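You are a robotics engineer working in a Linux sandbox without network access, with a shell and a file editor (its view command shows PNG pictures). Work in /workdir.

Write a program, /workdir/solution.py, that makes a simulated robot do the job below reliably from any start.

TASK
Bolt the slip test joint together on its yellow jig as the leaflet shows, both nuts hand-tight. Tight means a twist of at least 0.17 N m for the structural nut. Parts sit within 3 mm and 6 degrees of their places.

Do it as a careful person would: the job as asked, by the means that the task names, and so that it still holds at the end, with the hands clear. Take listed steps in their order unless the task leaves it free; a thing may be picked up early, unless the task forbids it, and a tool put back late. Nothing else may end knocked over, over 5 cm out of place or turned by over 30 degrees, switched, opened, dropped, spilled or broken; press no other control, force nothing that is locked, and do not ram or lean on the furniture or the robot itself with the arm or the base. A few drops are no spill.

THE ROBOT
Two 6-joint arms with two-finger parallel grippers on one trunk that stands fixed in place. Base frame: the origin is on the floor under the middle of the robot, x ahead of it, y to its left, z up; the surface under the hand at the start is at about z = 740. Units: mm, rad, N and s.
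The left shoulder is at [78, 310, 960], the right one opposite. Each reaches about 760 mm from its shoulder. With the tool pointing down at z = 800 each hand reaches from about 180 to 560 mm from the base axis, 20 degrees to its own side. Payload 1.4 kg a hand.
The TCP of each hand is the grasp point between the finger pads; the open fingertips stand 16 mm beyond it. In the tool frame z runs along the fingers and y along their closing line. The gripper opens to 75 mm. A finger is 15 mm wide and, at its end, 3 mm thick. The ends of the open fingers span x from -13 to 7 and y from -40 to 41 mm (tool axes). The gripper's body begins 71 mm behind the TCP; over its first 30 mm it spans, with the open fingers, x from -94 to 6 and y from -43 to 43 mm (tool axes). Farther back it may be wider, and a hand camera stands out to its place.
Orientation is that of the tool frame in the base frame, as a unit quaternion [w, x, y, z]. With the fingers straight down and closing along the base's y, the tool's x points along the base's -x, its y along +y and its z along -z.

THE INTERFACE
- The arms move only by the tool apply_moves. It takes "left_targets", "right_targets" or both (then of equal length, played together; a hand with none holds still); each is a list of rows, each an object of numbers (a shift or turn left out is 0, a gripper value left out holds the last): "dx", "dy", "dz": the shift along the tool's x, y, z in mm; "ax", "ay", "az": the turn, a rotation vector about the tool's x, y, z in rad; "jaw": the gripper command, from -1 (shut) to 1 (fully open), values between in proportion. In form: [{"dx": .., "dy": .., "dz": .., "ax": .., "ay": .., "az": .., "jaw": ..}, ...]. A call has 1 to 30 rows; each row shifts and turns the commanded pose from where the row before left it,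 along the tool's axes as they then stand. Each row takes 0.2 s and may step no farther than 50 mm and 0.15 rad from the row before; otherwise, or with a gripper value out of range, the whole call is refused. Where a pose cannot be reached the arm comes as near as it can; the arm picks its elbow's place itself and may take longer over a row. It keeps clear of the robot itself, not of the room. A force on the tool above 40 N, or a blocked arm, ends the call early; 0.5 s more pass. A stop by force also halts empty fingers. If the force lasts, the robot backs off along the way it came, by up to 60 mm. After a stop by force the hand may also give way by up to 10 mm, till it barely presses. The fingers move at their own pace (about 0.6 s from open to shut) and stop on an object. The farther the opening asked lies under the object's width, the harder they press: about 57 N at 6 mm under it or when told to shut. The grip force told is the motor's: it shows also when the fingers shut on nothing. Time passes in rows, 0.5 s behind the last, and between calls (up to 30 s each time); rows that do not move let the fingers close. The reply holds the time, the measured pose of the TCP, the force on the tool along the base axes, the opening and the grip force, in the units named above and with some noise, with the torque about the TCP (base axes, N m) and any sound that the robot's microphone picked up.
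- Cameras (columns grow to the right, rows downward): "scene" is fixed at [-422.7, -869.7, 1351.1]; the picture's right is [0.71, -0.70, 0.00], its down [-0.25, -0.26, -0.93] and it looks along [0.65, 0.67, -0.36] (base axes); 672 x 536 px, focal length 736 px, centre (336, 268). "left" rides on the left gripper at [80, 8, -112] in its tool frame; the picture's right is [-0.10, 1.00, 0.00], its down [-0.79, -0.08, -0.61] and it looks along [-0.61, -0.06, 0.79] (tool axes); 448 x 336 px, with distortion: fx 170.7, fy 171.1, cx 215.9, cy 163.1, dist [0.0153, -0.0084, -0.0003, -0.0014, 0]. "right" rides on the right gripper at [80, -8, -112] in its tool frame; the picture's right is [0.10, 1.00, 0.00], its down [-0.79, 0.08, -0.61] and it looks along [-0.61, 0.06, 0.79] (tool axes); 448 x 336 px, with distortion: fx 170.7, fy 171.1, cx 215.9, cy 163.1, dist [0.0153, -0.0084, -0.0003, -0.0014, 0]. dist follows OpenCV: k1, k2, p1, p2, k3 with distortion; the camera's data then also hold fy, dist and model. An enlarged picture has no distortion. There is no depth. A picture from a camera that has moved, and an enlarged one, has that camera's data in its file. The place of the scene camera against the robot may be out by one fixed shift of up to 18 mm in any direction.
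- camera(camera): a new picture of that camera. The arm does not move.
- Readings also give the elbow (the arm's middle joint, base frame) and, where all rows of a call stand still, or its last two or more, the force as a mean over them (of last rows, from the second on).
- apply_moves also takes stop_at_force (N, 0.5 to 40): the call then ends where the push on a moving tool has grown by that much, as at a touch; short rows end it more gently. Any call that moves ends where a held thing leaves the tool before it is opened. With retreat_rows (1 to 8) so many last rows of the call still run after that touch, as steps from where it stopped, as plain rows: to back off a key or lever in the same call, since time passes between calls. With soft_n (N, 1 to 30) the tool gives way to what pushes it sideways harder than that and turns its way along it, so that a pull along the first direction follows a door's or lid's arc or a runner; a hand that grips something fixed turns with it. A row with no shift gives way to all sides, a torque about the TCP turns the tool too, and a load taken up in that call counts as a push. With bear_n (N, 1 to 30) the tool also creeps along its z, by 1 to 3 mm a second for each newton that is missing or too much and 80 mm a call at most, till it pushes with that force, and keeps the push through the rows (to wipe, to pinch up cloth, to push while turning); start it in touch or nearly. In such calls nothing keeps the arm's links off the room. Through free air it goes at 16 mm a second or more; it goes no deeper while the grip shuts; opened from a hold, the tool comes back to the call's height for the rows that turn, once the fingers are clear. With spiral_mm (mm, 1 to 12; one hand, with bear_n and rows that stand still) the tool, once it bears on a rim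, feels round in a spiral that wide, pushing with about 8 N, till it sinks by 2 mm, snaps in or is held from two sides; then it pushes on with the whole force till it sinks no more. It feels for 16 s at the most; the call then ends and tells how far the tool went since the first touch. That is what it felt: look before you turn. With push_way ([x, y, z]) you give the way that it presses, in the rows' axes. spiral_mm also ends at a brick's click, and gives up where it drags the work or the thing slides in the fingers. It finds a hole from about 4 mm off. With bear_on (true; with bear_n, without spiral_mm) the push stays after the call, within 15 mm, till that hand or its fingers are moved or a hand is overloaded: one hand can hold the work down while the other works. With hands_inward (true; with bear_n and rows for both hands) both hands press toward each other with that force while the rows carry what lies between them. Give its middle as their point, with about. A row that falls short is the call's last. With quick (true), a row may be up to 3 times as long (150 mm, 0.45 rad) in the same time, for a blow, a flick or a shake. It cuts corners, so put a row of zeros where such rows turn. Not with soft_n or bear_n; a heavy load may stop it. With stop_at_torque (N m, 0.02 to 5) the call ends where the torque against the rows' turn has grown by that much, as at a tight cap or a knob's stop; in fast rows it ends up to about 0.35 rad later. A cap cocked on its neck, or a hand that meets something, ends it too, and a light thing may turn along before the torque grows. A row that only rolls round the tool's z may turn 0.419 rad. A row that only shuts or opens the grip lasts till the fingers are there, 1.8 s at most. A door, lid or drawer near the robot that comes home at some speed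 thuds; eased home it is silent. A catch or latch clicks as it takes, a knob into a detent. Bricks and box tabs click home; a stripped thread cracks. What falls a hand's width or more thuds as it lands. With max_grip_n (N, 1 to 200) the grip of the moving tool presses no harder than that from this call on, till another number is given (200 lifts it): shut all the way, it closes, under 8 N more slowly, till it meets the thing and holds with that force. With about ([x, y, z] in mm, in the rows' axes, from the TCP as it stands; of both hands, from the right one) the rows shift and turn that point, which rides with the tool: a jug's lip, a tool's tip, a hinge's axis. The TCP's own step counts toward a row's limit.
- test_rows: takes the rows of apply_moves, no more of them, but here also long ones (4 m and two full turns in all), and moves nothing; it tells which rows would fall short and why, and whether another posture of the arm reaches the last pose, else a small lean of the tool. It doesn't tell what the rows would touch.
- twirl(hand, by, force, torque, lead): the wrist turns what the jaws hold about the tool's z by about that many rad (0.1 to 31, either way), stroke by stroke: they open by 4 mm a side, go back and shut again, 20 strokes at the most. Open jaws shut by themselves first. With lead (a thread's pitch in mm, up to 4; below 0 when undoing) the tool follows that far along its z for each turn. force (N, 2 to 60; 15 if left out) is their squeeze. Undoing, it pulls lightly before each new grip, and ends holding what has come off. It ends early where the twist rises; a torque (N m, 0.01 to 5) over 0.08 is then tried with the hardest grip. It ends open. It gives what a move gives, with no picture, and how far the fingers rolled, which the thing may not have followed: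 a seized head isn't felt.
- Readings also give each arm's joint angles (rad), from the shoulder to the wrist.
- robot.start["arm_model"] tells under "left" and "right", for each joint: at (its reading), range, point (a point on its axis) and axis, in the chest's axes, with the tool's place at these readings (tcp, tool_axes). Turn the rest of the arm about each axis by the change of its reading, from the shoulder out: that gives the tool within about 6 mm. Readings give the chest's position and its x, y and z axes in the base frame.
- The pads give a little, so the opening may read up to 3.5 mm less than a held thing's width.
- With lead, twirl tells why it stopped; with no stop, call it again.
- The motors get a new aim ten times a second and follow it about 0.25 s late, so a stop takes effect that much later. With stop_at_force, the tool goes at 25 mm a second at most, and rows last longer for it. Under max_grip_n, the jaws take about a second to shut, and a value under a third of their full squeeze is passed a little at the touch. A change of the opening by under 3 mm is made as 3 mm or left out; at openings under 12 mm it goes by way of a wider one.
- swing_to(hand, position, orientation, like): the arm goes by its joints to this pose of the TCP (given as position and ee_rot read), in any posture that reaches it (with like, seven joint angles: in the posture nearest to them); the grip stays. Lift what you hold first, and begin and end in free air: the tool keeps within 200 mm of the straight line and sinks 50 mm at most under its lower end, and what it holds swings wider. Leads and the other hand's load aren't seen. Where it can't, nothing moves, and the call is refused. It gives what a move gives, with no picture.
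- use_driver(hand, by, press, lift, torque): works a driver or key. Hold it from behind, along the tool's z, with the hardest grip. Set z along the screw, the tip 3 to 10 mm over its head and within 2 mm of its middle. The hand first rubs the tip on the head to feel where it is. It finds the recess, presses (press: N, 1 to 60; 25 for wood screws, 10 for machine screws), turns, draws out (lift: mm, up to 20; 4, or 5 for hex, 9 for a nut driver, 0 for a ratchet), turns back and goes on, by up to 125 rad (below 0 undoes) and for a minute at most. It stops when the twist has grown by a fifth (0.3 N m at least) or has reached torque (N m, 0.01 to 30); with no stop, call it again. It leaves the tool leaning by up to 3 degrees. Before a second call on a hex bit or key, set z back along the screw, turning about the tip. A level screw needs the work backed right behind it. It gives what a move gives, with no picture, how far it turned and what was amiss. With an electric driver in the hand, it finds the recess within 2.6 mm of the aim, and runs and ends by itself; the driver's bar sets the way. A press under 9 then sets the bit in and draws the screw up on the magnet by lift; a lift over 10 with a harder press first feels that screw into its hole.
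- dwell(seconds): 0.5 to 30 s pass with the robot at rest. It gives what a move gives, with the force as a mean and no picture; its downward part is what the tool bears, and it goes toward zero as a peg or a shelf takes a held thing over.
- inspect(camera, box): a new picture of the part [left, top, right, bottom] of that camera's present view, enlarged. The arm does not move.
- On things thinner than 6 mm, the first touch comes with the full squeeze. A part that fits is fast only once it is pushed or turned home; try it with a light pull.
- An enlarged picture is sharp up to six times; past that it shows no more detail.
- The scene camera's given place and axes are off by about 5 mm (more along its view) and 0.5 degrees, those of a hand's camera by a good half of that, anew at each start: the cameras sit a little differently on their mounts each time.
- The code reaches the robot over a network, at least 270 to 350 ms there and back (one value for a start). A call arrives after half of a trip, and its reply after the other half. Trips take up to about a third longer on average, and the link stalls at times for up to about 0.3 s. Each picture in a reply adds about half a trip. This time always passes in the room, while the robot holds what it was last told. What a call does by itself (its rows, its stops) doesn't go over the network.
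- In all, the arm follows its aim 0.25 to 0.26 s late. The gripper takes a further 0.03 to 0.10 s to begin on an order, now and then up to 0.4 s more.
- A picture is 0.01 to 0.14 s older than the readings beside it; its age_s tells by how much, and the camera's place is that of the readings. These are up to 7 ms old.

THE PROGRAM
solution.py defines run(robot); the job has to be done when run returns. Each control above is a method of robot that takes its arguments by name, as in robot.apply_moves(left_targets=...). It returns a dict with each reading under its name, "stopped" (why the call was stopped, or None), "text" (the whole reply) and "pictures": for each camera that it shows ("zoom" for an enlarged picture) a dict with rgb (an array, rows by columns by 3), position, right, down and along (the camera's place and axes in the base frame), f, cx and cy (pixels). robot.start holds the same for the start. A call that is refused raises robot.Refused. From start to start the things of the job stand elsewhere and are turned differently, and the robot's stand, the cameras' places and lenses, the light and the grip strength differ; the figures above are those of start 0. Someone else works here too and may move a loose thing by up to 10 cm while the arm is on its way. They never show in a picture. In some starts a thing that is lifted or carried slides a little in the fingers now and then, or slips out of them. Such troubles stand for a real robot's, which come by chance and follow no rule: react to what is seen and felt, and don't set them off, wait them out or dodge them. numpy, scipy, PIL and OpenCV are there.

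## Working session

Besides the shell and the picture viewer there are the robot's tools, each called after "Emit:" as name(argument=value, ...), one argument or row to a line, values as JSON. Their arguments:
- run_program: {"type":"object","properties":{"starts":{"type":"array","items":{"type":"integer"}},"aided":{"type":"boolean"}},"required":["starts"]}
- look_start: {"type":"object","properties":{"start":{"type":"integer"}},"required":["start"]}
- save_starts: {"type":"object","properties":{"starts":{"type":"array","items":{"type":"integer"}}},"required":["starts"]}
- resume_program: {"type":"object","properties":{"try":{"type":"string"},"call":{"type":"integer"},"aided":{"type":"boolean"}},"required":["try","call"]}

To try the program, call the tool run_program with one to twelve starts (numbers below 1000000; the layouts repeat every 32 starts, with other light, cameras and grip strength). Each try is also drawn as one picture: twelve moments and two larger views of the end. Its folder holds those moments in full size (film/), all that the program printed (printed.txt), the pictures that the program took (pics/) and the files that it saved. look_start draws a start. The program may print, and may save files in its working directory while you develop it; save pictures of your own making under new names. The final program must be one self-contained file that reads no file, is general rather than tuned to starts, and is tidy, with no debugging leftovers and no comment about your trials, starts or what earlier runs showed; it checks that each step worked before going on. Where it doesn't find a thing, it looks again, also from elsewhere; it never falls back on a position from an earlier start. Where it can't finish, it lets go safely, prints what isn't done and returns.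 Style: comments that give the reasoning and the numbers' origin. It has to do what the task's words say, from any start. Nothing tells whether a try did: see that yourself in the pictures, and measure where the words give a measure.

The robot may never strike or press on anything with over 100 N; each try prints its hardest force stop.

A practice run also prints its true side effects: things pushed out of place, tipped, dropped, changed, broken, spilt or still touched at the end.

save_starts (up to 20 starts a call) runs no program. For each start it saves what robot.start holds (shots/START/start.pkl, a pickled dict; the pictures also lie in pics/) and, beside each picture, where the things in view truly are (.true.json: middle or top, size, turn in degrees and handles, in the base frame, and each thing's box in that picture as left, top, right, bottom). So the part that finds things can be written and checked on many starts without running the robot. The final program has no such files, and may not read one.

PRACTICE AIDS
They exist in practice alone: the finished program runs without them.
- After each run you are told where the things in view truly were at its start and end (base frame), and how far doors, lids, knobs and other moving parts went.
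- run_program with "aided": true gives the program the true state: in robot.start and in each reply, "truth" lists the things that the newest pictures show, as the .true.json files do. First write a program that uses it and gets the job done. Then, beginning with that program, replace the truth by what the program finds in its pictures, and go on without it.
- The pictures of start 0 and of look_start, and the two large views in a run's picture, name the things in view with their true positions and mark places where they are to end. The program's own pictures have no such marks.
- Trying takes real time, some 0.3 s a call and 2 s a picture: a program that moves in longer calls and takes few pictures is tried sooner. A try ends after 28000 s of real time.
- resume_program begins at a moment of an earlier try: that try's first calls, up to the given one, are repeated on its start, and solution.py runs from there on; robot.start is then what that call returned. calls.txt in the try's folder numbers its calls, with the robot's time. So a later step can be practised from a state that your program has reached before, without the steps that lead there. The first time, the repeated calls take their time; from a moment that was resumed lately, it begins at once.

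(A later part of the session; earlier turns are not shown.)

```bash
cd /workdir; cat src/f_arm.py src/g_scene.py
```

```text
# ---------------------------------------------------------------------------
# An arm with its hand and camera. Callers give and get true poses; what the
# motors read, and what they are told so as to read that, stays in here.
# ---------------------------------------------------------------------------

FULLY_OPEN = 75.0
ROW_KEYS = ("dx", "dy", "dz", "ax", "ay", "az")
# The readings are off by some degrees but only some millimetres. That is taken as an offset of each
# joint (rad) that leaves the TCP right at a usual posture, a bending under weight (rad per N m), small
# shifts and turns of the arm and of the camera, and a loss of reach (mm) as the elbow straightens.
OFFSETS = np.array([0.2, 0.2, 0.2, 1.8, 1.6, 2.4]) * DEG
BENDING = np.array([0.0, 0.03, 0.03, 0.8, 1.0, 0.6]) * DEG
MOUNTS = np.r_[1.5, 1.5, 1.5, np.full(6, 0.55 * DEG)]
SHORTFALL, SHORTFALL_BENDS = np.array([8.0, 4.0]), np.array([0.3, 0.8])
BACKLASH = np.array([0.1, 0.01, 0.01, 0.01, 0.05, 0.02]) * DEG  # by which each link trails its motor
# What that leaves is a smooth function of the posture, taken as a sum of random waves,
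# and a little play that holds only near the present posture.
WAVES = np.random.default_rng(1).normal(size=(50, 6)) / 0.8
RIPPLE = np.array([1.3, 1.3, 1.3, 0.12 * DEG, 0.12 * DEG, 0.12 * DEG])
PLAY = spread(0.75, 0.75, 0.6, 0.14, 0.14, 0.14)
LONGEST_LEAD = np.array([12, 12, 12, 0.06, 0.06, 0.06])
# How a held part may have moved since the last look: hardly, a little, or far. The pads fix it along their
# closing line, but it may shift and swing between them (tool axes), and slide down (mm) under its weight.
SLIPS = ((spread(0.5, 0.3, 0.5, 0.7, 1.2, 0.7), 0.3), (spread(2, 0.7, 2, 1.5, 4, 1.5), 3),
         (spread(3, 1, 3, 3, 12, 3), 12))


class Halted(Exception):
    """A move ended early: by force or twist, or as the load slipped out."""


class OutOfReach(Halted):
    """The arm came only as near as it could."""


def straight(start, goal):
    """Poses along a straight line with an even turn."""
    turn = rotvec(goal[:3, :3] @ start[:3, :3].T)
    share = np.linspace(0, 1, 12)[:, None]
    return poses(start[:3, 3] + share * (goal[:3, 3] - start[:3, 3]), rotation(share * turn) @ start[:3, :3])


def turned(T, angle, axis):
    """Poses turned about the upright through a point."""
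    return twist(np.r_[0, 0, 0, angle * UP], axis) @ T


def arc(start, goal, angle, axis):
    """Poses from one to another by way of a turn about the upright through a point."""
    line = straight(start, turned(goal, -angle, axis))
    return np.array([turned(T, share * angle, axis) for share, T in zip(np.linspace(0, 1, len(line)), line)])


def size_of(miss):
    """A twist in mm: its turn as at 30 mm from the TCP, and its height, which matters less, by a third."""
    return np.linalg.norm(miss * [1, 1, 1 / 3, 30, 30, 30])


class Arm:
    def __init__(self, robot, side, belief):
        self.robot, self.side, self.belief = robot, side, belief
        self.chain = Chain(robot.start, side)
        self.posture, self.slack = np.zeros(6), np.zeros(6)
        self.note(robot.start)
        self.aim = self.read
        self.lead = np.zeros(6)  # how far the aim must lead the reading, against sag and friction
        self.wide = View(robot.start["pictures"][side])
        self.stated_mount = self.mount = inverse(self.read) @ self.wide.camera
        self.mount_doubt = spread(3, 3, 4, 0.01, 0.01, 0.01)
        usual = self.chain.joints(pose([400, np.sign(self.chain.base[1]) * 200, 800], DOWN))[0]
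        self.usual_shift = self.chain.jacobian(usual) * np.repeat([1, 0], 3)[:, None]
        self.errors = belief.add(np.diag(np.r_[OFFSETS, BENDING, MOUNTS, SHORTFALL, np.tile(RIPPLE, 2 * len(WAVES))] ** 2))
        self.play, self.play_posture = belief.add(PLAY), self.posture
        # The kind of part in the fingers, its pose in the tool frame, and its width between them.
        self.held = self.in_hand = self.width = None

    def note(self, reply):
        w, x, y, z = reply[self.side + "_ee_rot"]
        self.note_pose(pose(reply[self.side + "_position"], Rotation.from_quat([x, y, z, w]).as_matrix()))
        self.opening = float(reply[self.side + "_gripper_width"])
        self.torque = np.array(reply[self.side + "_torque"], float)
        self.force = np.array(reply[self.side + "_contact_force"], float)  #dbg

    def note_pose(self, read):
        q = self.chain.joints(read)[0]
        self.read, self.posture, self.slack = read, q, self.slack_at(q)

    # -- from readings to true poses ------------------------------------------------------------

    def slack_at(self, q):
        return np.clip(self.slack + q - self.posture, -BACKLASH, BACKLASH)

    def nearness(self, q):
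        apart = np.linalg.norm(q - self.play_posture)
        return np.exp(-(apart / 0.4) ** 2) * np.interp(apart, (0.003, 0.02), (1, 0.85))

    def sensitivity(self, read):
        """How the true tool pose, as a twist about the TCP, depends on the filter's state."""
        q = self.chain.joints(read)[0]
        J, points = self.chain.jacobian(q), self.chain.forward(q)[1]
        torques = self.chain.weight_torques(q, self.held.mass if self.held else 0.0)
        outward = np.r_[unit(points[3] - points[1]), 0, 0, 0]
        # The loss of reach is capped, so that each true pose has one reading.
        shortfall = np.exp(-max(q[2] - STRAIGHT_ELBOW, 0.38) / SHORTFALL_BENDS)
        waves = np.r_[np.cos(WAVES @ q), np.sin(WAVES @ q)] / np.sqrt(len(WAVES))
        H = np.zeros((6, len(self.belief.mean)))
        H[:, self.errors] = np.c_[J - self.usual_shift, J * torques, np.eye(6), np.eye(6, 3, -3) @ read[:3, :3],
                                  np.outer(outward, shortfall), np.kron(waves, np.eye(6))]
        H[:, self.play] = self.nearness(q) * np.eye(6)
        return H

    def corrected(self, read):
        q = self.chain.joints(read)[0]
        error = self.sensitivity(read) @ self.belief.mean - self.chain.jacobian(q) @ self.slack_at(q)
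        return twist(error, read[:3, 3]) @ read

    def as_read(self, T):
        read = T
        for _ in range(3):
            read = read @ inverse(self.corrected(read)) @ T
        return read

    @property
    def pose(self):
        return self.corrected(self.read)

    def margin(self, T):
        """The joints' margin (rad) at true poses."""
        offsets = self.belief.mean[self.errors][:6]
        return self.chain.joints(poses(T[..., :3, 3] + self.usual_shift[:3] @ offsets, T[..., :3, :3]), offsets)[1]

    @property
    def wanted(self):
        """The true pose that the arm is told to hold."""
        return self.corrected(twist(-self.lead, self.aim[:3, 3]) @ self.aim)

    # -- moving ---------------------------------------------------------------------------------

    def send(self, aims, opening=None, **options):
        """Plays one row for each aim."""
        for first in range(0, len(aims), 30):
            chain = [self.aim] + list(aims[first:first + 30])
            steps = [inverse(a) @ b for a, b in zip(chain, chain[1:])]
            rows = [dict(zip(ROW_KEYS, map(float, [*step[:3, 3], *rotvec(step)]))) for step in steps]
            if opening is not None:
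                rows[0]["jaw"] = float(np.clip(2 * opening / FULLY_OPEN - 1, -1, 1))
            reply = self.robot.apply_moves(**{self.side + "_targets": rows}, **options)
            self.note(reply)
            self.aim = chain[-1]
            reason = reply["stopped"] or next((key for key in reply if "out of reach" in key), None)
            if reason:
                dbg("  HALTED", reason, self.force, self.torque)  #dbg
                self.aim = self.read
                raise Halted(reason) if reply["stopped"] else OutOfReach(reason)

    def aim_for(self, T):
        read = self.as_read(T)
        return twist(self.lead, read[:3, 3]) @ read

    def follow(self, path, pace=1.0, opening=None, **options):
        """Goes along true poses. At full pace a row is 30 mm or 0.1 rad, less at both ends."""
        aims = np.array([self.aim] + [self.aim_for(T) for T in path[1:]])
        turns = Rotation.from_matrix(aims[:, :3, :3])
        effort = np.hypot(np.linalg.norm(np.diff(aims[:, :3, 3], axis=0), axis=1) / 30,
                          (turns[1:] * turns[:-1].inv()).magnitude() / 0.1) / pace
        effort = np.r_[0, np.cumsum(effort + 1e-6)]
        count = int(np.ceil(effort[-1])) + (2 if effort[-1] > 2 else 0)
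        strides = np.minimum(np.minimum(np.arange(count) + 1, count - np.arange(count)), 3)
        marks = np.minimum(np.cumsum(strides) / strides.sum(), 1) * effort[-1]
        places = np.column_stack([np.interp(marks, effort, aims[:, k, 3]) for k in range(3)])
        self.send(poses(places, Slerp(effort, turns)(marks).as_matrix()), opening, **options)

    def glide(self, *goals, pace=1.0, **options):
        """Goes straight from one true pose to the next."""
        ends = [self.wanted, *goals]
        self.follow(np.concatenate([ends[:1]] + [straight(a, b)[1:] for a, b in zip(ends, goals)]), pace, **options)

    def miss(self, goal):
        now = self.pose
        return untwist(goal @ inverse(now), now[:3, 3])

    def trim(self, gain=0.7):
        """Friction and sag leave the hand some millimetres off its aim; the next aims make up for that.

        Each stop also scatters by most of a millimetre, so one alone isn't fully trusted.
        """
        trail = untwist(self.aim @ inverse(self.read), self.read[:3, 3])
        self.lead = np.clip(self.lead + gain * (trail - self.lead), -LONGEST_LEAD, LONGEST_LEAD)

    def set_opening(self, opening):
        self.send([self.aim], opening)

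    def has_slipped(self):
        """Whether the fingers have closed on nothing. A hexagon may turn from its corners to its flats, 4 mm less."""
        return self.opening < self.width - 7.5

    # -- seeing ---------------------------------------------------------------------------------

    def bodies(self, tool):
        return [(fingers_cover(self.opening), tool)] + ([(self.held.shape, tool @ self.in_hand)] if self.held else [])

    def photo(self, box=None):
        if box is None:
            picture = self.robot.camera(camera=self.side)["pictures"][self.side]
        else:
            picture = self.robot.inspect(camera=self.side, box=[float(v) for v in box])["pictures"]["zoom"]
        view = View(picture)
        view.read = view.camera @ inverse(self.stated_mount)
        self.note_pose(view.read)
        keep = self.nearness(self.posture)
        self.belief.fade(self.play, keep, (1 - keep ** 2) * PLAY)
        self.play_posture = self.posture
        return self.place(view)

    def place(self, view):
        """Puts a view's camera where it is now believed to have been."""
        view.tool = self.corrected(view.read)
        view.camera = view.tool @ self.mount
        return view

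    def close_up(self, points, border=6):
        """An enlarged picture round some points, at most six times, in the proportions of the whole."""
        self.wide.camera = self.pose @ self.mount
        size = self.wide.size
        pixels = np.clip(self.wide.pixels(points)[0], 0, size)
        share = np.clip(((np.ptp(pixels, axis=0) + 2 * border) / size).max(), 1 / 6, 0.99)
        half = size * share / 2
        middle = np.clip((pixels.min(0) + pixels.max(0)) / 2, half + 0.5, size - half - 0.5)
        return self.photo([*(middle - half), *(middle + half)])

    def find_fingers(self):
        """The camera sits some millimetres off its stated place; the open fingers show by how much."""
        tips = np.vstack([finger_rings(self.opening, side)[:2, 0] for side in (1, -1)])
        view = self.close_up(apply(self.pose, tips), 12)
        view.camera = self.mount
        result = fit([view], [(fingers_shape(self.opening), np.eye(4))], [], np.zeros(3), self.mount_doubt)
        if result.quality > 0.4:
            self.mount, self.mount_doubt = inverse(result.motion) @ self.mount, result.covariance
        return result.quality > 0.4

    def find_held(self, view, cover):
        """Fits the held part. A greater slip is believed only where it fits clearly better."""
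        tool = self.place(view).tool
        T, pivot = tool @ self.in_hand, apply(tool, [0, 0, 10])
        turn = block_diag(tool[:3, :3], tool[:3, :3])
        spin = np.r_[0, 0, 0, T[:3, 2]] * (4 * DEG if self.held.alike == 6 else 0)
        cover = cover + [(fingers_cover(self.opening), tool)]
        noise = self.held.range_doubt(view, T)
        needed, found = GOOD_FIT, False
        for (shift, slide), content in zip(SLIPS, (0.8, 0.55, 0)):
            doubt = turn @ shift @ turn.T + spread(0, 0, slide, 0, 0, 0) + np.outer(spin, spin)
            result = fit([view], [(self.held.shape, T)], cover, pivot, doubt + noise)
            dbg("   held q", result.quality, "n", result.count, deg6(untwist(inverse(tool) @ result.motion @ tool, np.array([0, 0, 10.]))), "slide", slide, "*" * int(result.quality > needed))  #dbg
            if result.quality > needed and result.count > 25:
                step = doubt @ np.linalg.solve(doubt + noise, untwist(result.motion, pivot))
                self.in_hand = inverse(tool) @ twist(step, pivot) @ T
                needed, found = result.quality + 0.07, True
            if result.quality > content:
                break
        return found

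# ---------------------------------------------------------------------------
# What is on the table: finding it, and keeping track of it.
# ---------------------------------------------------------------------------

TABLE = 740.0
PICTURE_NOISE = spread(0.3, 0.3, 0.3, 0.15, 0.15, 0.15)
SQUARE = np.arange(-25, 26, 5) * DEG  # the fixtures stand roughly square to the table


def painted(rgb, paint):
    """Which pixels may show that paint. The bounds are wide, since light and glare vary."""
    red, green, blue = np.moveaxis(rgb.astype(np.float32), -1, 0)
    total, light = red + green + blue + 60, rgb.max(-1)
    warm, yellow = (red - green) / total, (green - blue) / total
    if paint == "brass":
        return (yellow > 0.07) & (warm > 0)
    if paint == "wood":
        return warm + yellow > 0.04
    if paint == "red":
        return ((warm > 0.035) | (light > 225)) & (yellow < 0.055)
    grey = (np.abs(warm) < 0.06) & (np.abs(yellow) < 0.05)
    return grey & (light < 105 if paint == "black" else light > 70)


class Kind:
    """What all things of one sort share. Only the parts to be fitted have a mass.

    Things look the same after a turn by 2 pi / alike. Each stance is a way in which they
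    can rest, given as their pose over a point of the surface that bears them.
    """

    def __init__(self, name, shape, alike=1, paint=None, mass=0.0, stances=(np.eye(4),), spots=None):
        self.name, self.shape, self.alike = name, shape, alike
        self.paint, self.mass, self.stances = paint, mass, stances
        self.corners = np.vstack([corners for corners, _, _ in shape.solids])
        self.middle = (self.corners.min(0) + self.corners.max(0)) / 2
        self.radius = np.linalg.norm(self.corners - self.middle, axis=1).max()
        inside = np.random.default_rng(0).uniform(self.corners.min(0), self.corners.max(0), (600, 3))
        self.spots = inside[shape.contains(inside, 1.2)][:24] if spots is None else spots  # where its paint shows

    def range_doubt(self, view, T):
        """Blur makes a thing look half a millimetre wider or narrower, and so nearer or farther."""
        sight = apply(T, self.middle) - view.camera[:3, 3]
        error = np.r_[sight * 0.5 / np.ptp(self.corners[:, :2], axis=0).min(), 0, 0, 0]
        return np.outer(error, error) if self.mass else 0


# A lying bolt rests on its head and its tip, 12 and 8 mm from its axis and 43 mm apart.
LYING = pose((-23, 0, 12.9), about(1, np.pi / 2 + np.arctan(4 / 43)) @ about(2, np.pi / 2))

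JIG = Kind("jig", jig_shape())
TRAY = Kind("tray", tray_shape())
RACK = Kind("rack", rack_shape(), paint="wood", spots=np.array([(x, y, 7) for x in (-135, 0, 135) for y in (75, -75)]))
TUB = Kind("tub", tub_shape())
LEAFLET = Kind("leaflet", leaflet_shape())
# The masses (kg) are those of steel.
BOLT = Kind("bolt", bolt_shape(), 6, "black", 0.11, (np.eye(4), LYING))
WASHER = Kind("washer", washer_shape(), 36, "steel", 0.015)
NUT = Kind("nut", nut_shape(), 6, "brass", 0.03)
COVER = Kind("cover plate", plate_shape(116, 6, (30, -30)), 2, "steel", 0.25)
PULL = Kind("pull plate", plate_shape(120, 10, (32,)), 1, "red", 0.45)


class Ground:
    """The height of whatever stands on the table, on a grid of 1 mm."""

    CORNER, SIZE = np.array([0.0, -900.0]), np.array([1100, 1800])

    def __init__(self, things):
        heights = np.full(self.SIZE, TABLE, np.float32)
        solids = [apply(thing.pose, corners) for thing in things for corners, _, _ in thing.kind.shape.solids]
        for corners in sorted(solids, key=lambda corners: corners[:, 2].max()):
            hull = cv2.convexHull(np.int32(16 * (corners[:, :2] - self.CORNER)[:, ::-1]).copy())
            cv2.fillConvexPoly(heights, hull, float(corners[:, 2].max()), shift=4)
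        self.swollen = {0: heights}

    def fence(self, y, height):
        beyond = self.swollen[0][:, int(y - self.CORNER[1]):]
        np.maximum(beyond, height, out=beyond)

    def under(self, points, reach=0):
        """The greatest height within reach (mm) of some points."""
        if reach not in self.swollen:
            disc = cv2.getStructuringElement(cv2.MORPH_ELLIPSE, (2 * reach + 1,) * 2)
            self.swollen[reach] = cv2.dilate(self.swollen[0], disc)
        row, column = (np.clip(points[..., k] - self.CORNER[k] + 0.5, 0, self.SIZE[k] - 1).astype(int) for k in (0, 1))
        return self.swollen[reach][row, column]


def silhouette(view, bodies):
    mask = np.zeros(view.valid.shape, np.uint8)
    for shape, T in bodies:
        for corners, _, _ in shape.solids:
            pixels, depth = view.pixels(apply(T, corners))
            if depth.min() > 5:
                cv2.fillConvexPoly(mask, cv2.convexHull(np.int32(pixels)), 1)
    return mask > 0


def round_about(place, reach):
    return place[0] - reach, place[0] + reach, place[1] - reach, place[1] + reach


def sweep(view, allowed, ground, kind, stance, yaws, area):
    """The likeliest poses of a thing in an area (x from, x to, y from, y to), on allowed pixels."""
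    stride = float(np.clip(kind.radius / 14, 2.5, 7))
    if yaws is None:
        period = 2 * np.pi / (kind.alike if stance[2, 2] > 0.5 else 1)
        yaws = np.arange(0, period - 0.01, 2.2 * stride / kind.radius)
    # A plate bridges what is under it, a small part rests on what is under its middle.
    feet = np.c_[np.zeros(15), np.linspace(-55, 55, 15), np.zeros(15)] if kind.radius > 40 else np.zeros((1, 3))
    ticks = np.arange(-45, 45, stride) + stride / 2
    patch = np.array([(x, y, TABLE + 8) for x in ticks for y in ticks])
    found = []
    for corner in np.mgrid[area[0]:area[1]:90, area[2]:area[3]:90, :1].reshape(3, -1).T:
        pixels, depth = view.pixels(corner + patch + [45, 45, 0])
        in_sight = (corner + patch + [45, 45, 0])[view.cells(pixels)[2] & (depth > 50)]
        for yaw in yaws if len(in_sight) else ():
            T = pose(turn=yaw) @ stance
            places = np.c_[in_sight[:, :2], ground.under(in_sight[:, None] + feet @ about(2, yaw).T).max(1)]
            if kind.paint:
                shown = view.share(allowed, places[:, None] + apply(T, kind.spots[:6]))
                places = places[(shown > (0.3 if kind.mass else 0.7)) & (places[:, 2] < TABLE + 75)]
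            if not len(places):
                continue
            # The edges that face the camera hardly change within one patch, so they are worked out once.
            anchor = places[len(places) // 2]
            contour = Contour(view, [(kind.shape, shifted(T, anchor))], limit=70 + kind.radius)
            if len(contour) < 15:
                continue
            blur = max(1.4, 0.55 * stride * view.focal[0] / np.linalg.norm(anchor - view.camera[:3, 3]))
            scores = contour.shift_scores(places - anchor, blur)
            for _ in range(3):
                best = scores.argmax()
                found.append((scores[best], shifted(T, places[best])))
                scores[np.linalg.norm(places - places[best], axis=1) < 15] = 0
    kept = []
    for score, T in sorted(found, key=lambda item: -item[0]):
        # The same place is tried again only at another height, or with the thing turned end for end.
        rivals = [other for other in kept if np.linalg.norm(apply(T - other, kind.middle) * [1, 1, 4]) < 15]
        if score > 0.16 and len(kept) < 7 and all(np.trace(T[:3, :3] @ other[:3, :3].T) < 0 for other in rivals):
            kept.append(T)
    return kept, spread(2 * stride, 2 * stride, 0.7, 0.2, 0.2, 2 * stride / kind.radius / DEG)


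class Scene:
    def __init__(self, belief):
        self.belief = belief
        self.things, self.spares = [], []

    def add(self, kind, T, doubt, base=None):
        thing = self.spares.pop() if self.spares else Thing(self.belief)
        thing.kind = kind
        thing.put(T, doubt, base)
        self.things.append(thing)
        return thing

    def remove(self, thing):
        self.things.remove(thing)
        self.spares.append(thing)

    def loose(self, kind):
        return [thing for thing in self.things if thing.kind is kind and not thing.base]

    def fixtures(self):
        return [thing for thing in self.things if not thing.kind.mass]

    def cover(self, arm, view, but=None):
        """All that might hide something in a view."""
        return [thing.body for thing in self.things if thing is not but] + arm.bodies(view.tool)

    def compare(self, arm, view, thing, noise=0):
        """Fits a thing near where it is believed to be."""
        pivot = thing.pose[:3, 3]
        H = thing.sensitivity() - lever(pivot - arm.place(view).tool[:3, 3]) @ arm.sensitivity(view.read)
        prior = H @ self.belief.covariance @ H.T + PICTURE_NOISE + noise
        result = fit([view], [thing.body], self.cover(arm, view, thing), pivot, prior)
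        result.lesson = (H, prior, untwist(result.motion, pivot), result.covariance)
        return result

    def measure(self, arm, view, thing, least=25):
        """Learns from a view where a thing is. Tells whether it is there, or None if too little of it shows."""
        noise = thing.kind.range_doubt(view, thing.pose)
        result = self.compare(arm, view, thing, noise)
        if thing.kind is PULL and not thing.base:
            # Its outline is the same end for end, and its hole may not have shown so far.
            thing.origin = thing.origin @ pose(turn=np.pi)
            other = self.compare(arm, view, thing, noise)
            if other.quality > result.quality + 0.03:
                result = other
            else:
                thing.origin = thing.origin @ pose(turn=np.pi)
        dbg("   measure", thing.kind.name, "q", result.quality, "n", result.count, deg6(result.lesson[2]), "chi", chi(result))  #dbg
        if result.count < least:
            return None
        if result.quality > GOOD_FIT:
            self.belief.learn(*result.lesson)
            arm.place(view)
        return bool(result.quality > GOOD_FIT)

    def find_again(self, arm, view, fixture):
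        """Looks round a fixture's place in case it has been moved, by 10 cm at the most."""
        free = ~silhouette(view, arm.bodies(arm.place(view).tool))
        old, needed = fixture.pose, SURE_FIT
        places, doubt = sweep(view, painted(view.rgb, fixture.kind.paint) | ~free, Ground([]), fixture.kind, np.eye(4),
                              yaw_of(old) + SQUARE, round_about(old[:2, 3], 135))
        others = [thing for thing in self.things if thing is not fixture and thing.base is not fixture]
        for T in places:
            cover = [thing.body for thing in others if not thing.kind.mass] + arm.bodies(view.tool)
            result = fit([view], [(fixture.kind.shape, T)], cover, T[:3, 3], doubt + spread(2, 2, 3, 1, 1, 1))
            dbg("  again?", fixture.kind.name, result.quality, result.count, (result.motion @ T - old)[:3, 3])  #dbg
            if result.count > 120 and result.merit > needed:
                needed, T = result.merit, result.motion @ T
                fixture.put(pose([*T[:2, 3], old[2, 3]], yaw_of(T)), spread(5, 5, 0.7, 0.2, 0.2, 2))
        if needed > SURE_FIT:
            self.measure(arm, view, fixture)

    def plausible(self, arm, view, paint, kind, T):
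        """Whether a part at this pose would show its paint, and stand neither in nor behind what is known."""
        spots = apply(T, kind.spots)
        taken = silhouette(view, [thing.body for thing in self.things if thing.kind.mass] + arm.bodies(view.tool))
        inside = max(thing.kind.shape.contains(apply(inverse(thing.pose), spots), 1.5).mean() for thing in self.things)
        return view.share(~taken, spots) > 0.7 and view.share(paint, spots) > 0.4 and inside < 0.15

    def discover(self, arm, view, kinds, area, yaws=None):
        """Adds the things of some kinds that show in a view and are not yet known."""
        free = ~silhouette(view, arm.bodies(arm.place(view).tool))
        found = []
        for kind in kinds:
            paint = painted(view.rgb, kind.paint) & free if kind.mass else painted(view.rgb, kind.paint) | ~free
            ground = Ground([thing for thing in self.things if kind.mass and (thing.base or not thing.kind.mass)])
            for stance in kind.stances:
                places, doubt = sweep(view, paint, ground, kind, stance, yaws, area)
                for T in places:
                    if not kind.mass or self.plausible(arm, view, paint, kind, T):
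                        trial = self.add(kind, T, doubt)
                        result = self.compare(arm, view, trial)
                        self.remove(trial)
                        if result.count > 40:
                            found.append((result.merit, kind, paint, T, result.motion @ T, doubt))
        new = []
        for merit, kind, paint, T, fitted, doubt in sorted(found, key=lambda item: -item[0]):
            if (merit > SURE_FIT and self.plausible(arm, view, paint, kind, fitted) if kind.mass
                    else merit > GOOD_FIT and not self.loose(kind)):
                new.append(self.add(kind, T, doubt))
                self.measure(arm, view, new[-1])
                dbg("  new", kind.name, "q", merit, new[-1].pose[:3, 3], yaw_of(T) / DEG, lean_of(T) / DEG)  #dbg
        return new
```

```bash
cd /workdir; cat src/h_plan.py src/i_work.py
```

```text
# ---------------------------------------------------------------------------
# Choosing grasps. Most places are too far for a hand that points straight down,
# so every heading and tilt is weighed by its reach and by the room round it.
# ---------------------------------------------------------------------------

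LEAST_MARGIN = 0.01  # rad
TILTS = np.r_[-30:30:10, 30:45:5, 45:67:3] * DEG
ROUND = np.arange(0, 360, 10) * DEG
ENDWISE = (np.pi / 2, -np.pi / 2)
PAD = np.array([(x, 0, z) for x in np.linspace(-7.5, 6.5, 15) for z in np.linspace(-10, 16, 27)])


def hand_points(opening):
    """Points on the fingertips, on the rest of the fingers, and on the hand with its camera and wrist."""
    def fingers(levels, count):
        rings = [[np.interp(-z, -FINGER[:, 0], finger_rings(opening, side)[:, k, axis]) for axis in range(3)]
                 for side in (1, -1) for z in levels for k in range(4)]
        rings = np.reshape(rings, (-1, 4, 3))
        return np.linspace(rings[:, :2], rings[:, [3, 2]], count).reshape(-1, 3)

    def grid(xs, ys, zs):
        return np.array([(x, y, z) for x in xs for y in ys for z in zs], float)

    camera = grid((-13, 13), (-21, 0, 21), (-13, 0, 13)) @ about(1, -38 * DEG).T + [86, 0, -120]
    return (fingers((16, 12, 8, 3, -3), 3), fingers((-11, -20, -30, -42, -56, -71), 5),
            np.vstack([grid(range(-94, 7, 20), (-43, -21, 0, 21, 43), (-71, -101)), camera,
                       grid((10, 30, 50), (-10, 10), (-120, -135)),
                       grid((-84, -44, -4), (-40, 0, 40), (-165, -205))]))


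class Grip:
    """Ways to hold a part across one of its widths: tool poses in the part's frame, each with a cost.

    The hand may come askew by some pairs of a turn and a lean (degrees): the fingers
    then line the part up as they close.
    """

    def __init__(self, kind, width, opening, ways, turns=(), leans=()):
        self.width, self.opening = width, opening
        self.skews = np.array([(a, b) for a in (0, *turns, *np.negative(turns))
                               for b in (0, *leans, *np.negative(leans))]) * DEG
        shut = np.vstack(hand_points(width))
        ways = [(T, cost) for T, cost in ways if not kind.shape.contains(apply(T, shut), 0.5).any()]
        self.tools = np.array([T for T, _ in ways])
        self.costs = np.array([cost for _, cost in ways])


def rim_grasp(heading, tilt, thickness, corner, along=0.0):
    """The pads' middle on the sides of a flat part, with their lowest corner at a height over its underside."""
    R = hand_turn(heading, tilt)
    pad = PAD @ R.T
    height = corner - pad[:, 2].min()
    touch = pad[np.abs(pad[:, 2] + height - thickness / 2) <= thickness / 2].mean(0)
    return pose([-touch[0], along - touch[1], height], R)


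def axis_grasp(heading, tilt, height, depth):
    """A point of the pads, so deep beyond the TCP, on a bolt's axis."""
    return pose([0, 0, height], hand_turn(heading, tilt)) @ pose([0, 0, -depth])


def plate_ways(thickness, corners):
    return [(rim_grasp(heading, tilt, thickness, corner, along), cost + (along / 22) ** 2)
            for heading in ENDWISE for tilt in TILTS for along in (0, 15, -15, 30, -30) for corner, cost in corners]


def lying_ways(heights):
    return [(axis_grasp(heading, tilt * DEG, height, 11.5), 0) for heading in ENDWISE
            for tilt in range(-180, 180, 4) for height in heights]


# The hand's height is good to about 2 mm, so thin parts are taken with the pads' corner below them
# where there is room. The shallower grasps serve on a flat surface, or at the end of the arm's reach.
NUT_GRIP = Grip(NUT, 24, 44, [(rim_grasp(heading, tilt, 13, 3), 0) for heading in ROUND[::6] for tilt in TILTS[:-2]],
                (8, 16, 24))
GRIPS = {
    WASHER: [Grip(WASHER, 30, 50, [(rim_grasp(heading, tilt, 4, corner), cost) for heading in ROUND
                                   for tilt in TILTS[:-4] for corner, cost in ((-3.5, 0), (0, 3))])],
    NUT: [NUT_GRIP],
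    COVER: [Grip(COVER, 50, 74, plate_ways(6, ((-3, 0), (0.5, 2))), (7, 14, 21))],
    PULL: [Grip(PULL, 50, 74, plate_ways(10, ((-1, 0), (1.5, 0.5))), (7, 14, 21))],
    BOLT: [Grip(BOLT, 16, 32, [(axis_grasp(heading, tilt, height, depth), cost) for heading in ROUND for tilt in TILTS
                               for height, depth, cost in ((32, 4, 0), (43, 6, 0.4), (50, 10, 2), (52, 13, 5))], (4,))],
}
LYING_GRIPS = [Grip(BOLT, 16, 32, lying_ways((24, 34, 44)), (10, 20), (10,)),
               Grip(BOLT, 27.7, 42, lying_ways((5,)), (10, 20), (10, 20))]
# From how high over its seat a part may be let go, where the fingers have no room lower down.
DROPS = {WASHER: 6, NUT: 0, COVER: 5, PULL: 3, BOLT: 3}


def grips_at(kind, T):
    return LYING_GRIPS if kind is BOLT and T[2, 2] < 0.5 else GRIPS[kind]


def hover(tools):
    """Where the hand takes its first look at a grasp: above it and, if tilted, a little short of it."""
    return poses(tools[..., :3, 3] + 60 * UP - tools[..., :3, 2] * [35, 35, 0], tools[..., :3, :3])


def room(ground, tools, opening, spare=0):
    """How far (mm) the hand could sink from each of some poses, with so much to spare at its sides."""
    least = np.full(len(tools), np.inf)
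    for points, reach, gap in zip(hand_points(opening), (2, 4, 6), (0, 3, 4)):
        world = np.float32(points) @ np.float32(tools[:, :3, :3]).transpose(0, 2, 1) + np.float32(tools[:, None, :3, 3])
        least = np.minimum(least, (world[..., 2] - ground.under(world, reach + spare)).min(1) - gap)
    return least


def strain(arm, ground, tools, opening, rise=0.0):
    """The cost of some tool poses that may be raised by so much; endless where they can't be had."""
    cost = np.full(len(tools), np.inf)
    index = np.flatnonzero((np.abs(tools[:, 2, 1]) < 0.4) & (tools[:, 2, 2] < -0.35))
    margin = np.minimum(arm.margin(tools[index]), arm.margin(hover(tools[index])))
    index, margin = index[margin > LEAST_MARGIN], margin[margin > LEAST_MARGIN]
    # The surfaces' heights are known to a millimetre, and a fingertip may brush them.
    lack = -room(ground, tools[index], opening) - 1
    index, margin, lack = index[lack <= rise], margin[lack <= rise], lack[lack <= rise]
    cramped = room(ground, tools[index], opening, 4) < -np.maximum(lack, 0) - 2
    # Beyond 40 degrees or so the camera sees flat parts too nearly edge on.
    tilt = -np.arcsin(tools[index, 2, 0])
    cost[index] = (0.3 / margin) ** 2 + cramped + ((tilt - 20 * DEG) / (35 * DEG)) ** 2
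    return cost


def skewed(tools, skew):
    """Tool poses turned about the upright, and leant sideways, at the fingertips."""
    tips = tools[..., :3, 3] + 11 * tools[..., :3, 2]
    R = about(2, skew[0]) @ rotation(skew[1] * unit(np.cross(tools[..., :3, 1], UP) + 1e-9)) @ tools[..., :3, :3]
    return poses(tips - 11 * R[..., 2], R)


def taking(arm, ground, grip, T):
    """For each way to hold a part, the cost of taking it at a pose, and the skew that this needs."""
    costs = np.array([strain(arm, ground, skewed(T @ grip.tools, skew), grip.opening) + skew @ skew / (15 * DEG) ** 2
                      for skew in grip.skews])
    return costs.min(0) + grip.costs, grip.skews[costs.argmin(0)]


def stroking(arm, ground, tools, axis):
    """The cost and the angle of the best clockwise stroke, of up to half a turn, from each of some tool poses."""
    angles = np.arange(0, 181, 15) * DEG
    costs = np.maximum.accumulate([strain(arm, ground, turned(tools, -angle, axis), NUT_GRIP.opening) for angle in angles])
    costs, angles = costs[2:] + 8 / angles[2:, None], angles[2:]
    return costs.min(0), angles[costs.argmin(0)]


def leaving(arm, ground, kind, T, grasps, width):
    """For some ways to hold a part, the cost of leaving it at a pose, and the turn about its axis for that."""
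    turns = poses(np.zeros(3), about(2, ROUND if kind is NUT else ROUND[::36 // kind.alike]))
    costs = np.array([strain(arm, ground, T @ turn @ grasps, NUT_GRIP.opening if kind is NUT else width + 10, DROPS[kind])
                      for turn in turns])
    if kind is NUT:
        # It has to be turned by a flat before it is let go.
        costs = np.max([np.roll(costs, step, 0) for step in range(7)], 0)
    return costs.min(0), turns[costs.argmin(0)]


class Move:
    """One arm takes a part in one way, for its seat or else for a stop on the mat."""

    def __init__(self, cost, part, arm, grip, way, skew, stop=None):
        self.cost, self.part, self.arm, self.grip, self.skew, self.stop = cost, part, arm, grip, skew, stop
        self.grasp = grip.tools[way]

    @property
    def tool(self):
        return skewed(self.part.pose @ self.grasp, self.skew)


def free_stops(ground, kind, jig):
    """Poses on the mat in front of the jig at which a part would lie free."""
    patch = np.mgrid[-70:71:10, -70:71:10, :1].reshape(3, -1).T
    places = [place for place in apply(jig.pose, [(x, y, 2) for x in (-210, -150) for y in (-80, 0, 80)])
              if ground.under(place + patch, 6).max() < TABLE + 4]
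    return [pose(place, yaw) @ stance for place in places for stance in kind.stances
            for yaw in np.arange(0, 2 * np.pi / (kind.alike if stance[2, 2] > 0.5 else 1) - 0.01, np.pi / 3)]


def plan(arms, ground, parts, seat, jig):
    """The first move of the easiest way to get one of some like parts to a seat, or None."""
    kind = parts[0].kind
    first = {(part, arm, grip): taking(arm, ground, grip, part.pose)
             for part in parts for arm in arms for grip in grips_at(kind, part.pose)}
    first = {key: value for key, value in first.items() if np.isfinite(value[0]).any()}

    @cache
    def last(arm, grip):
        # Fitting a part takes a steadier hand than picking it up.
        return 1.5 * leaving(arm, ground, kind, seat, grip.tools, grip.width)[0]

    def moves(onward, stop=None):
        for (part, arm, grip), (cost, skews) in first.items():
            total = cost + onward(arm, grip)
            way = total.argmin()
            yield Move(total[way], part, arm, grip, way, skews[way], stop)

    options = list(moves(last))
    if options and min(move.cost for move in options) > 6:
        for stop in free_stops(ground, kind, jig):
            # A stop from which the seat can't be reached still beats leaving the part where it is.
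            rest = min(200, *((strain(arm, ground, stop @ grip.tools, grip.opening) + grip.costs + last(arm, grip)).min()
                             for arm in arms for grip in grips_at(kind, stop)))
            options += moves(lambda arm, grip: 2.6 + rest + strain(arm, ground, stop @ grip.tools, grip.width + 10), stop)
    return min((move for move in options if np.isfinite(move.cost)), key=lambda move: move.cost, default=None)


HOOK_OPENING = 40.0  # both fingers then fit between the rack's rails


def hook(arms, ground, part):
    """For a plate out of easy reach: a cost, an arm, and a tool pose (in the plate's frame) behind its far side."""
    away = 0.0 if part.pose[0, 0] > 0 else np.pi
    top = part.kind.corners[:, 2].max()
    tools = []
    for tilt in TILTS[TILTS > 0]:
        R = hand_turn(0, tilt)
        for corner in (-2, 1):
            # The finger's sloping front edge passes the plate's upper edge by 5 mm.
            place = np.array([30 + (top - corner) * np.tan(tilt), 0, corner]) - R @ [6.5, 0, 16]
            tools.append(pose(turn=away) @ pose(place, R))
    tools = np.array(tools)
    costs = np.array([strain(arm, ground, part.pose @ tools, HOOK_OPENING) for arm in arms])
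    which, way = np.unravel_index(costs.argmin(), costs.shape)
    return costs.min(), arms[which], tools[way]

# ---------------------------------------------------------------------------
# Moving about, looking for things, and carrying them.
# ---------------------------------------------------------------------------

NEEDED = {BOLT: 2, WASHER: 4, COVER: 2, PULL: 2, NUT: 2}
REACHABLE = (240, 840, -600, 600)
# The upper half of a hand camera's picture, which the fingers leave free, in three enlargements.
TILES = ((116, 1, 316, 151), (18, 1, 218, 151), (214, 1, 414, 151))


class Setback(Exception):
    """A step didn't work out, and the job goes on from a new look at things."""


class Worker:
    def __init__(self, robot):
        belief = Belief()
        self.scene = Scene(belief)
        self.arms = self.right, self.left = [Arm(robot, side, belief) for side in ("right", "left")]
        self.out = None  # the arm that is over the table; the other one waits aside
        self.checked = []
        self.jig = self.last_seen = None

    def ground(self, but=None):
        ground = Ground([thing for thing in self.scene.things if thing is not but])
        if self.jig:
            # Beyond the plates' rack, other people's things may lie about.
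            ground.fence(self.jig.pose[1, 3] + 465, TABLE + 70)
        return ground

    # -- moving about ---------------------------------------------------------------------------

    def travel(self, arm, goal, opening=None):
        """Goes by the joints, on the lowest arch that clears everything."""
        if self.out not in (None, arm):
            self.park()
        self.out = arm
        ground = self.ground()
        share = np.linspace(0, 1, 40)[:, None]
        start, end = (arm.chain.joints(T)[0] for T in (arm.pose, goal))
        direct = arm.chain.forward(start + share * (end - start))[0]
        inward = unit((arm.chain.base - direct[:, :3, 3]) * [1, 1, 0])
        ends = [np.linalg.norm(direct[:, :3, 3] - direct[k, :3, 3], axis=1) for k in (0, -1)]
        options = []
        for up, back in ((0, 0), (20, 10), (45, 25), (40, 70), (80, 50), (120, 90)):
            path = poses(direct[:, :3, 3] + np.sin(np.pi * share) ** 0.6 * (up * UP + back * inward), direct[:, :3, :3])
            free = room(ground, path, max(arm.opening, opening or 0), 6)
            if arm.held:
                load = apply(arm.in_hand, arm.held.corners) @ path[:, :3, :3].transpose(0, 2, 1) + path[:, None, :3, 3]
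                free = np.minimum(free, (load[..., 2] - ground.under(load, 14)).min(1))
            # Near its ends the way can't be roomier than they are.
            wanted = np.minimum(22, np.minimum(free[0] + 0.2 * ends[0], free[-1] + 0.2 * ends[1]) - 4)
            margin = arm.margin(path)
            options.append((max((wanted - free).max(), 0) + 100 * (margin.min() < min(0.1, *margin[[0, -1]]) - 0.02), path))
        dbg(" travel", arm.side, goal[:3, 3], [round(float(o[0])) for o in options])  #dbg
        arm.follow(min(options, key=lambda option: option[0])[1], opening=opening)
        arm.trim()

    def rise(self, arm):
        """Straight up till what is held is off any bolt, and then back a little."""
        start, height = arm.pose, 18
        if arm.held:
            load = apply(start @ arm.in_hand, np.r_[arm.held.corners, arm.held.spots])
            height = max(height, self.ground().under(load, 10).max() - load[:, 2].min() + 6)
        try:
            arm.glide(shifted(start, height * UP), shifted(hover(start), max(height - 50, 0) * UP), pace=0.45)
            arm.trim()
        except OutOfReach:
            pass

    def steer(self, arm, goal, heights, look, tolerance):
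        """Comes down to goal(height) for one height after another, with a look at each.

        Joints that turn back stick and slip. So a miss is made up for on the next step down,
        and at the last height by a small hop.
        """
        for height in heights:
            arm.glide(goal(height), pace=0.6 if height > 12 else 0.35)
            look()
            dbg("  at", float(height), "miss", deg6(arm.miss(goal(height))), "lead", deg6(arm.lead), "F", arm.force)  #dbg
            if arm.miss(goal(height))[2] < -7:
                raise Setback("the hand came down on something")
            arm.trim()
        for _ in range(2):
            if size_of(arm.miss(goal(height))) > tolerance:
                arm.glide(goal(height + 7), goal(height), pace=0.25)
                look()
                dbg("  hop", float(height), "miss", deg6(arm.miss(goal(height))), "lead", deg6(arm.lead), "F", arm.force)  #dbg
                arm.trim(0.5)

    def park(self):
        arm = self.out
        if arm:
            self.travel(arm, pose([270, np.sign(arm.chain.base[1]) * 450, 1000], DOWN), FULLY_OPEN)
            self.out = None

    # -- looking --------------------------------------------------------------------------------

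    def take_bearings(self, arm):
        """A whole picture of the fixtures tells how the hand truly stands in this posture."""
        view = arm.photo()
        for fixture in self.scene.fixtures():
            if fixture.kind not in (TUB, LEAFLET) and self.scene.measure(arm, view, fixture, 120) is False:
                self.scene.find_again(arm, view, fixture)
        return view

    def overlook(self, x, y, arm=None):
        """Takes a hand to where its camera has a place on the table in the upper half of its picture."""
        arm = arm or (self.right if y < 0 else self.left)
        out, tilt = (np.interp(x, (300, 490, 700), values) for values in ((290, 400, 470), (-8, 13, 35)))
        self.travel(arm, pose([out, y, 950], hand_turn(0, tilt * DEG)), FULLY_OPEN)
        if arm not in self.checked and arm.find_fingers():
            self.checked.append(arm)
            dbg("fingers", (arm.mount - arm.stated_mount)[:3, 3])  #dbg
        return arm, self.take_bearings(arm)

    def missing(self):
        return [kind for kind, count in NEEDED.items() if sum(t.kind is kind for t in self.scene.things) < count]

    def scan(self, arm, kinds):
        for box in TILES:
            wanted = [kind for kind in kinds if kind in self.missing()]
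            if wanted:
                view = arm.photo(box)
                for fixture in self.scene.fixtures():
                    if fixture.kind in (JIG, TRAY):
                        self.scene.measure(arm, view, fixture, 150)
                self.scene.discover(arm, view, wanted, REACHABLE)

    def find_fixture(self, arm, view, kind, area):
        if not self.scene.loose(kind):
            self.scene.discover(arm, view, [kind], area, SQUARE)
        return next(iter(self.scene.loose(kind)), None)

    def survey(self):
        """The jig is in the middle, bolts, washers and nuts are to its right, and the plates to its left."""
        for x, y in ((490, -100), (490, 100), (650, -100), (650, 100)):
            arm, view = self.overlook(x, y)
            self.jig = self.find_fixture(arm, view, JIG, (370, 730, -270, 270))
            if self.jig:
                break
        else:
            raise Setback("the jig is not to be seen")
        middle = self.jig.pose[1, 3]
        for x, y, side, fixtures, kinds in (
                (490, -260, self.right, (TRAY, TUB), (BOLT, WASHER, NUT)),
                (700, -260, self.right, (TRAY, TUB), (BOLT, WASHER, NUT)),
                (700, -30, self.right, (LEAFLET,), (BOLT, WASHER, NUT)),
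                (490, 260, self.left, (RACK,), (COVER, PULL, BOLT)),
                (700, 260, self.left, (RACK, LEAFLET), (COVER, PULL, BOLT))):
            arm, view = self.overlook(x, middle + y, side)
            for kind in fixtures:
                offset = {TRAY: (0, -260), TUB: (50, -490), RACK: (0, 270), LEAFLET: (180, 0)}[kind]
                self.find_fixture(arm, view, kind, round_about(self.jig.pose[:2, 3] + offset, 135))
            self.scan(arm, kinds)
        for kind in self.missing():
            self.search(kind)

    def search(self, kind, near=None):
        """Looks for missing parts of a kind from one place after another, beginning near a given one."""
        middle = self.jig.pose[1, 3]
        if near is None:
            near = self.jig.pose[:3, 3] + [0, 260 if kind in (COVER, PULL) else -260, 0]
        places = [(x, middle + y) for y in (-330, -170, 0, 170, 330) for x in (330, 560, 720)]
        for x, y in [near[:2]] + sorted(places, key=lambda place: np.linalg.norm(place - near[:2])):
            if kind in self.missing():
                self.scan(self.overlook(x, float(np.clip(y, -480, 480)))[0], NEEDED)

    def sight(self, arm, part):
        """A close look at one loose part, and if need be a wider one."""
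        if self.scene.measure(arm, arm.close_up(part.corners, 9), part):
            return
        part.loosen(spread(6, 6, 2, 1, 1, 8))
        if not self.scene.measure(arm, arm.close_up(part.corners, 22), part):
            self.last_seen = part.middle
            self.scene.remove(part)
            raise Setback(f"a {part.kind.name} isn't where it was")

    # -- carrying -------------------------------------------------------------------------------

    def close_in(self, arm, part, tool, opening):
        """Brings the open hand to a pose at a part, which is given as a function of where that is seen."""
        planned = part.corners

        def look():
            self.sight(arm, part)
            if np.abs(part.corners - planned).max() > 10:
                raise Setback(f"the {part.kind.name} lies otherwise than thought")

        self.travel(arm, hover(tool()), opening)
        self.take_bearings(arm)
        look()
        self.steer(arm, lambda height: shifted(tool(), height * UP), (16, 0), look, 1.7)

    def take(self, move):
        arm, part, grip = move.arm, move.part, move.grip
        dbg("take", part.kind.name, part.middle, arm.side, "cost", float(move.cost), "ht", ht(move.tool), "skew", move.skew / DEG, "stop" if move.stop is not None else "")  #dbg
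        self.close_in(arm, part, lambda: move.tool, grip.opening)
        arm.set_opening(0)
        miss = arm.miss(move.tool)
        dbg("  shut", arm.opening, deg6(miss))  #dbg
        # The pads give, so that a width reads up to 3.5 mm short.
        if not grip.width - 5 < arm.opening < grip.width + 1.5:
            part.loosen(spread(4, 4, 0.5, 0.5, 0.5, 8))
            raise Setback(f"the fingers didn't close on the {part.kind.name}")
        # The fingers centre the part along their closing line only.
        in_hand = shifted(inverse(move.grasp), miss[:3] @ arm.pose[:3, :3] * [1, 0, 1])
        arm.held, arm.in_hand, arm.width = part.kind, in_hand, grip.width
        self.scene.remove(part)
        self.rise(arm)
        self.watch(arm)

    def watch(self, arm, things=()):
        """A close look at the held part, and at the things that it is to go on. Tells which of these showed."""
        points = [apply(arm.pose @ arm.in_hand, arm.held.corners)] + [t.corners for t in things if t.kind.mass]
        if things and len(points) == 1:
            points.append(apply(self.jig.pose, upright(rectangle(50, 110), 15, 25)))
        for border in (8, 35):
            if arm.has_slipped():
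                raise Setback("the part has slipped out of the fingers")
            view = arm.close_up(np.vstack(points), border)
            if arm.find_held(view, [thing.body for thing in self.scene.things]):
                break
            dbg("  HELD NOT SEEN")  #dbg
        return [self.scene.measure(arm, view, thing, 40) for thing in things]

    def let_go(self, arm):
        arm.set_opening(min(arm.opening + 14, FULLY_OPEN))
        arm.held = None
        self.rise(arm)

    def set_down(self, arm, stop):
        """Puts the held part on the mat, to be taken anew."""
        kind = arm.held

        def goal(height):
            return shifted(stop @ inverse(arm.in_hand), height * UP)

        self.travel(arm, hover(goal(0)))
        self.take_bearings(arm)
        self.steer(arm, goal, (10,), lambda: self.watch(arm), 4)
        arm.glide(goal(max(-2, -room(self.ground(), goal(0)[None], arm.width + 10)[0])), pace=0.2)
        self.let_go(arm)
        self.sight(arm, self.scene.add(kind, stop, spread(3, 3, 0.7, 0.3, 0.3, 5)))

    def put_aside(self, arm):
        """Sets the held part down where that is easiest, or else right under the hand."""
        ground, T = self.ground(), arm.pose @ arm.in_hand
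        load = apply(T, arm.held.corners)
        options = [(1e6, shifted(T, (ground.under(load).max() - load[:, 2].min()) * UP))]
        for stop in free_stops(ground, arm.held, self.jig):
            cost, turn = leaving(arm, ground, arm.held, stop, inverse(arm.in_hand)[None], arm.width)
            options.append((cost[0], stop @ turn[0]))
        dbg("put aside", float(min(o[0] for o in options)))  #dbg
        self.set_down(arm, min(options, key=lambda option: option[0])[1])

    def slide_nearer(self, part):
        """Hooks the fingers behind a plate, and draws it toward the robot as far as the way is free."""
        cost, arm, tool = hook(self.arms, self.ground(), part)
        toward = -part.pose[:3, 0] * np.sign(part.pose[0, 0])
        others = self.ground(part)
        near_side = apply(part.pose, np.mgrid[:1, -60:61:5, :1].reshape(3, -1).T) + 25 * toward
        ways = np.arange(0, 151, 5)
        blocked = others.under(near_side + ways[:, None, None] * toward, 2).max(1) > part.pose[2, 3] + 2
        way = min(ways[blocked], default=150) - 15
        dbg("slide", part.middle, "cost", float(cost), ht(part.pose @ tool), way)  #dbg
        if not np.isfinite(cost) or way < 30:
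            return False
        self.close_in(arm, part, lambda: part.pose @ tool, HOOK_OPENING)
        end = shifted(part.pose @ tool, (way + 5) * toward)
        part.put(shifted(part.pose, way * toward), spread(7, 4, 0.5, 0.3, 0.3, 4))
        arm.glide(end, pace=0.25)
        dbg("  slid miss", deg6(arm.miss(end)), "F", arm.force)  #dbg
        arm.glide(shifted(end, 18 * UP - 6 * toward), hover(end), pace=0.45)
        self.sight(arm, part)
        return True
```

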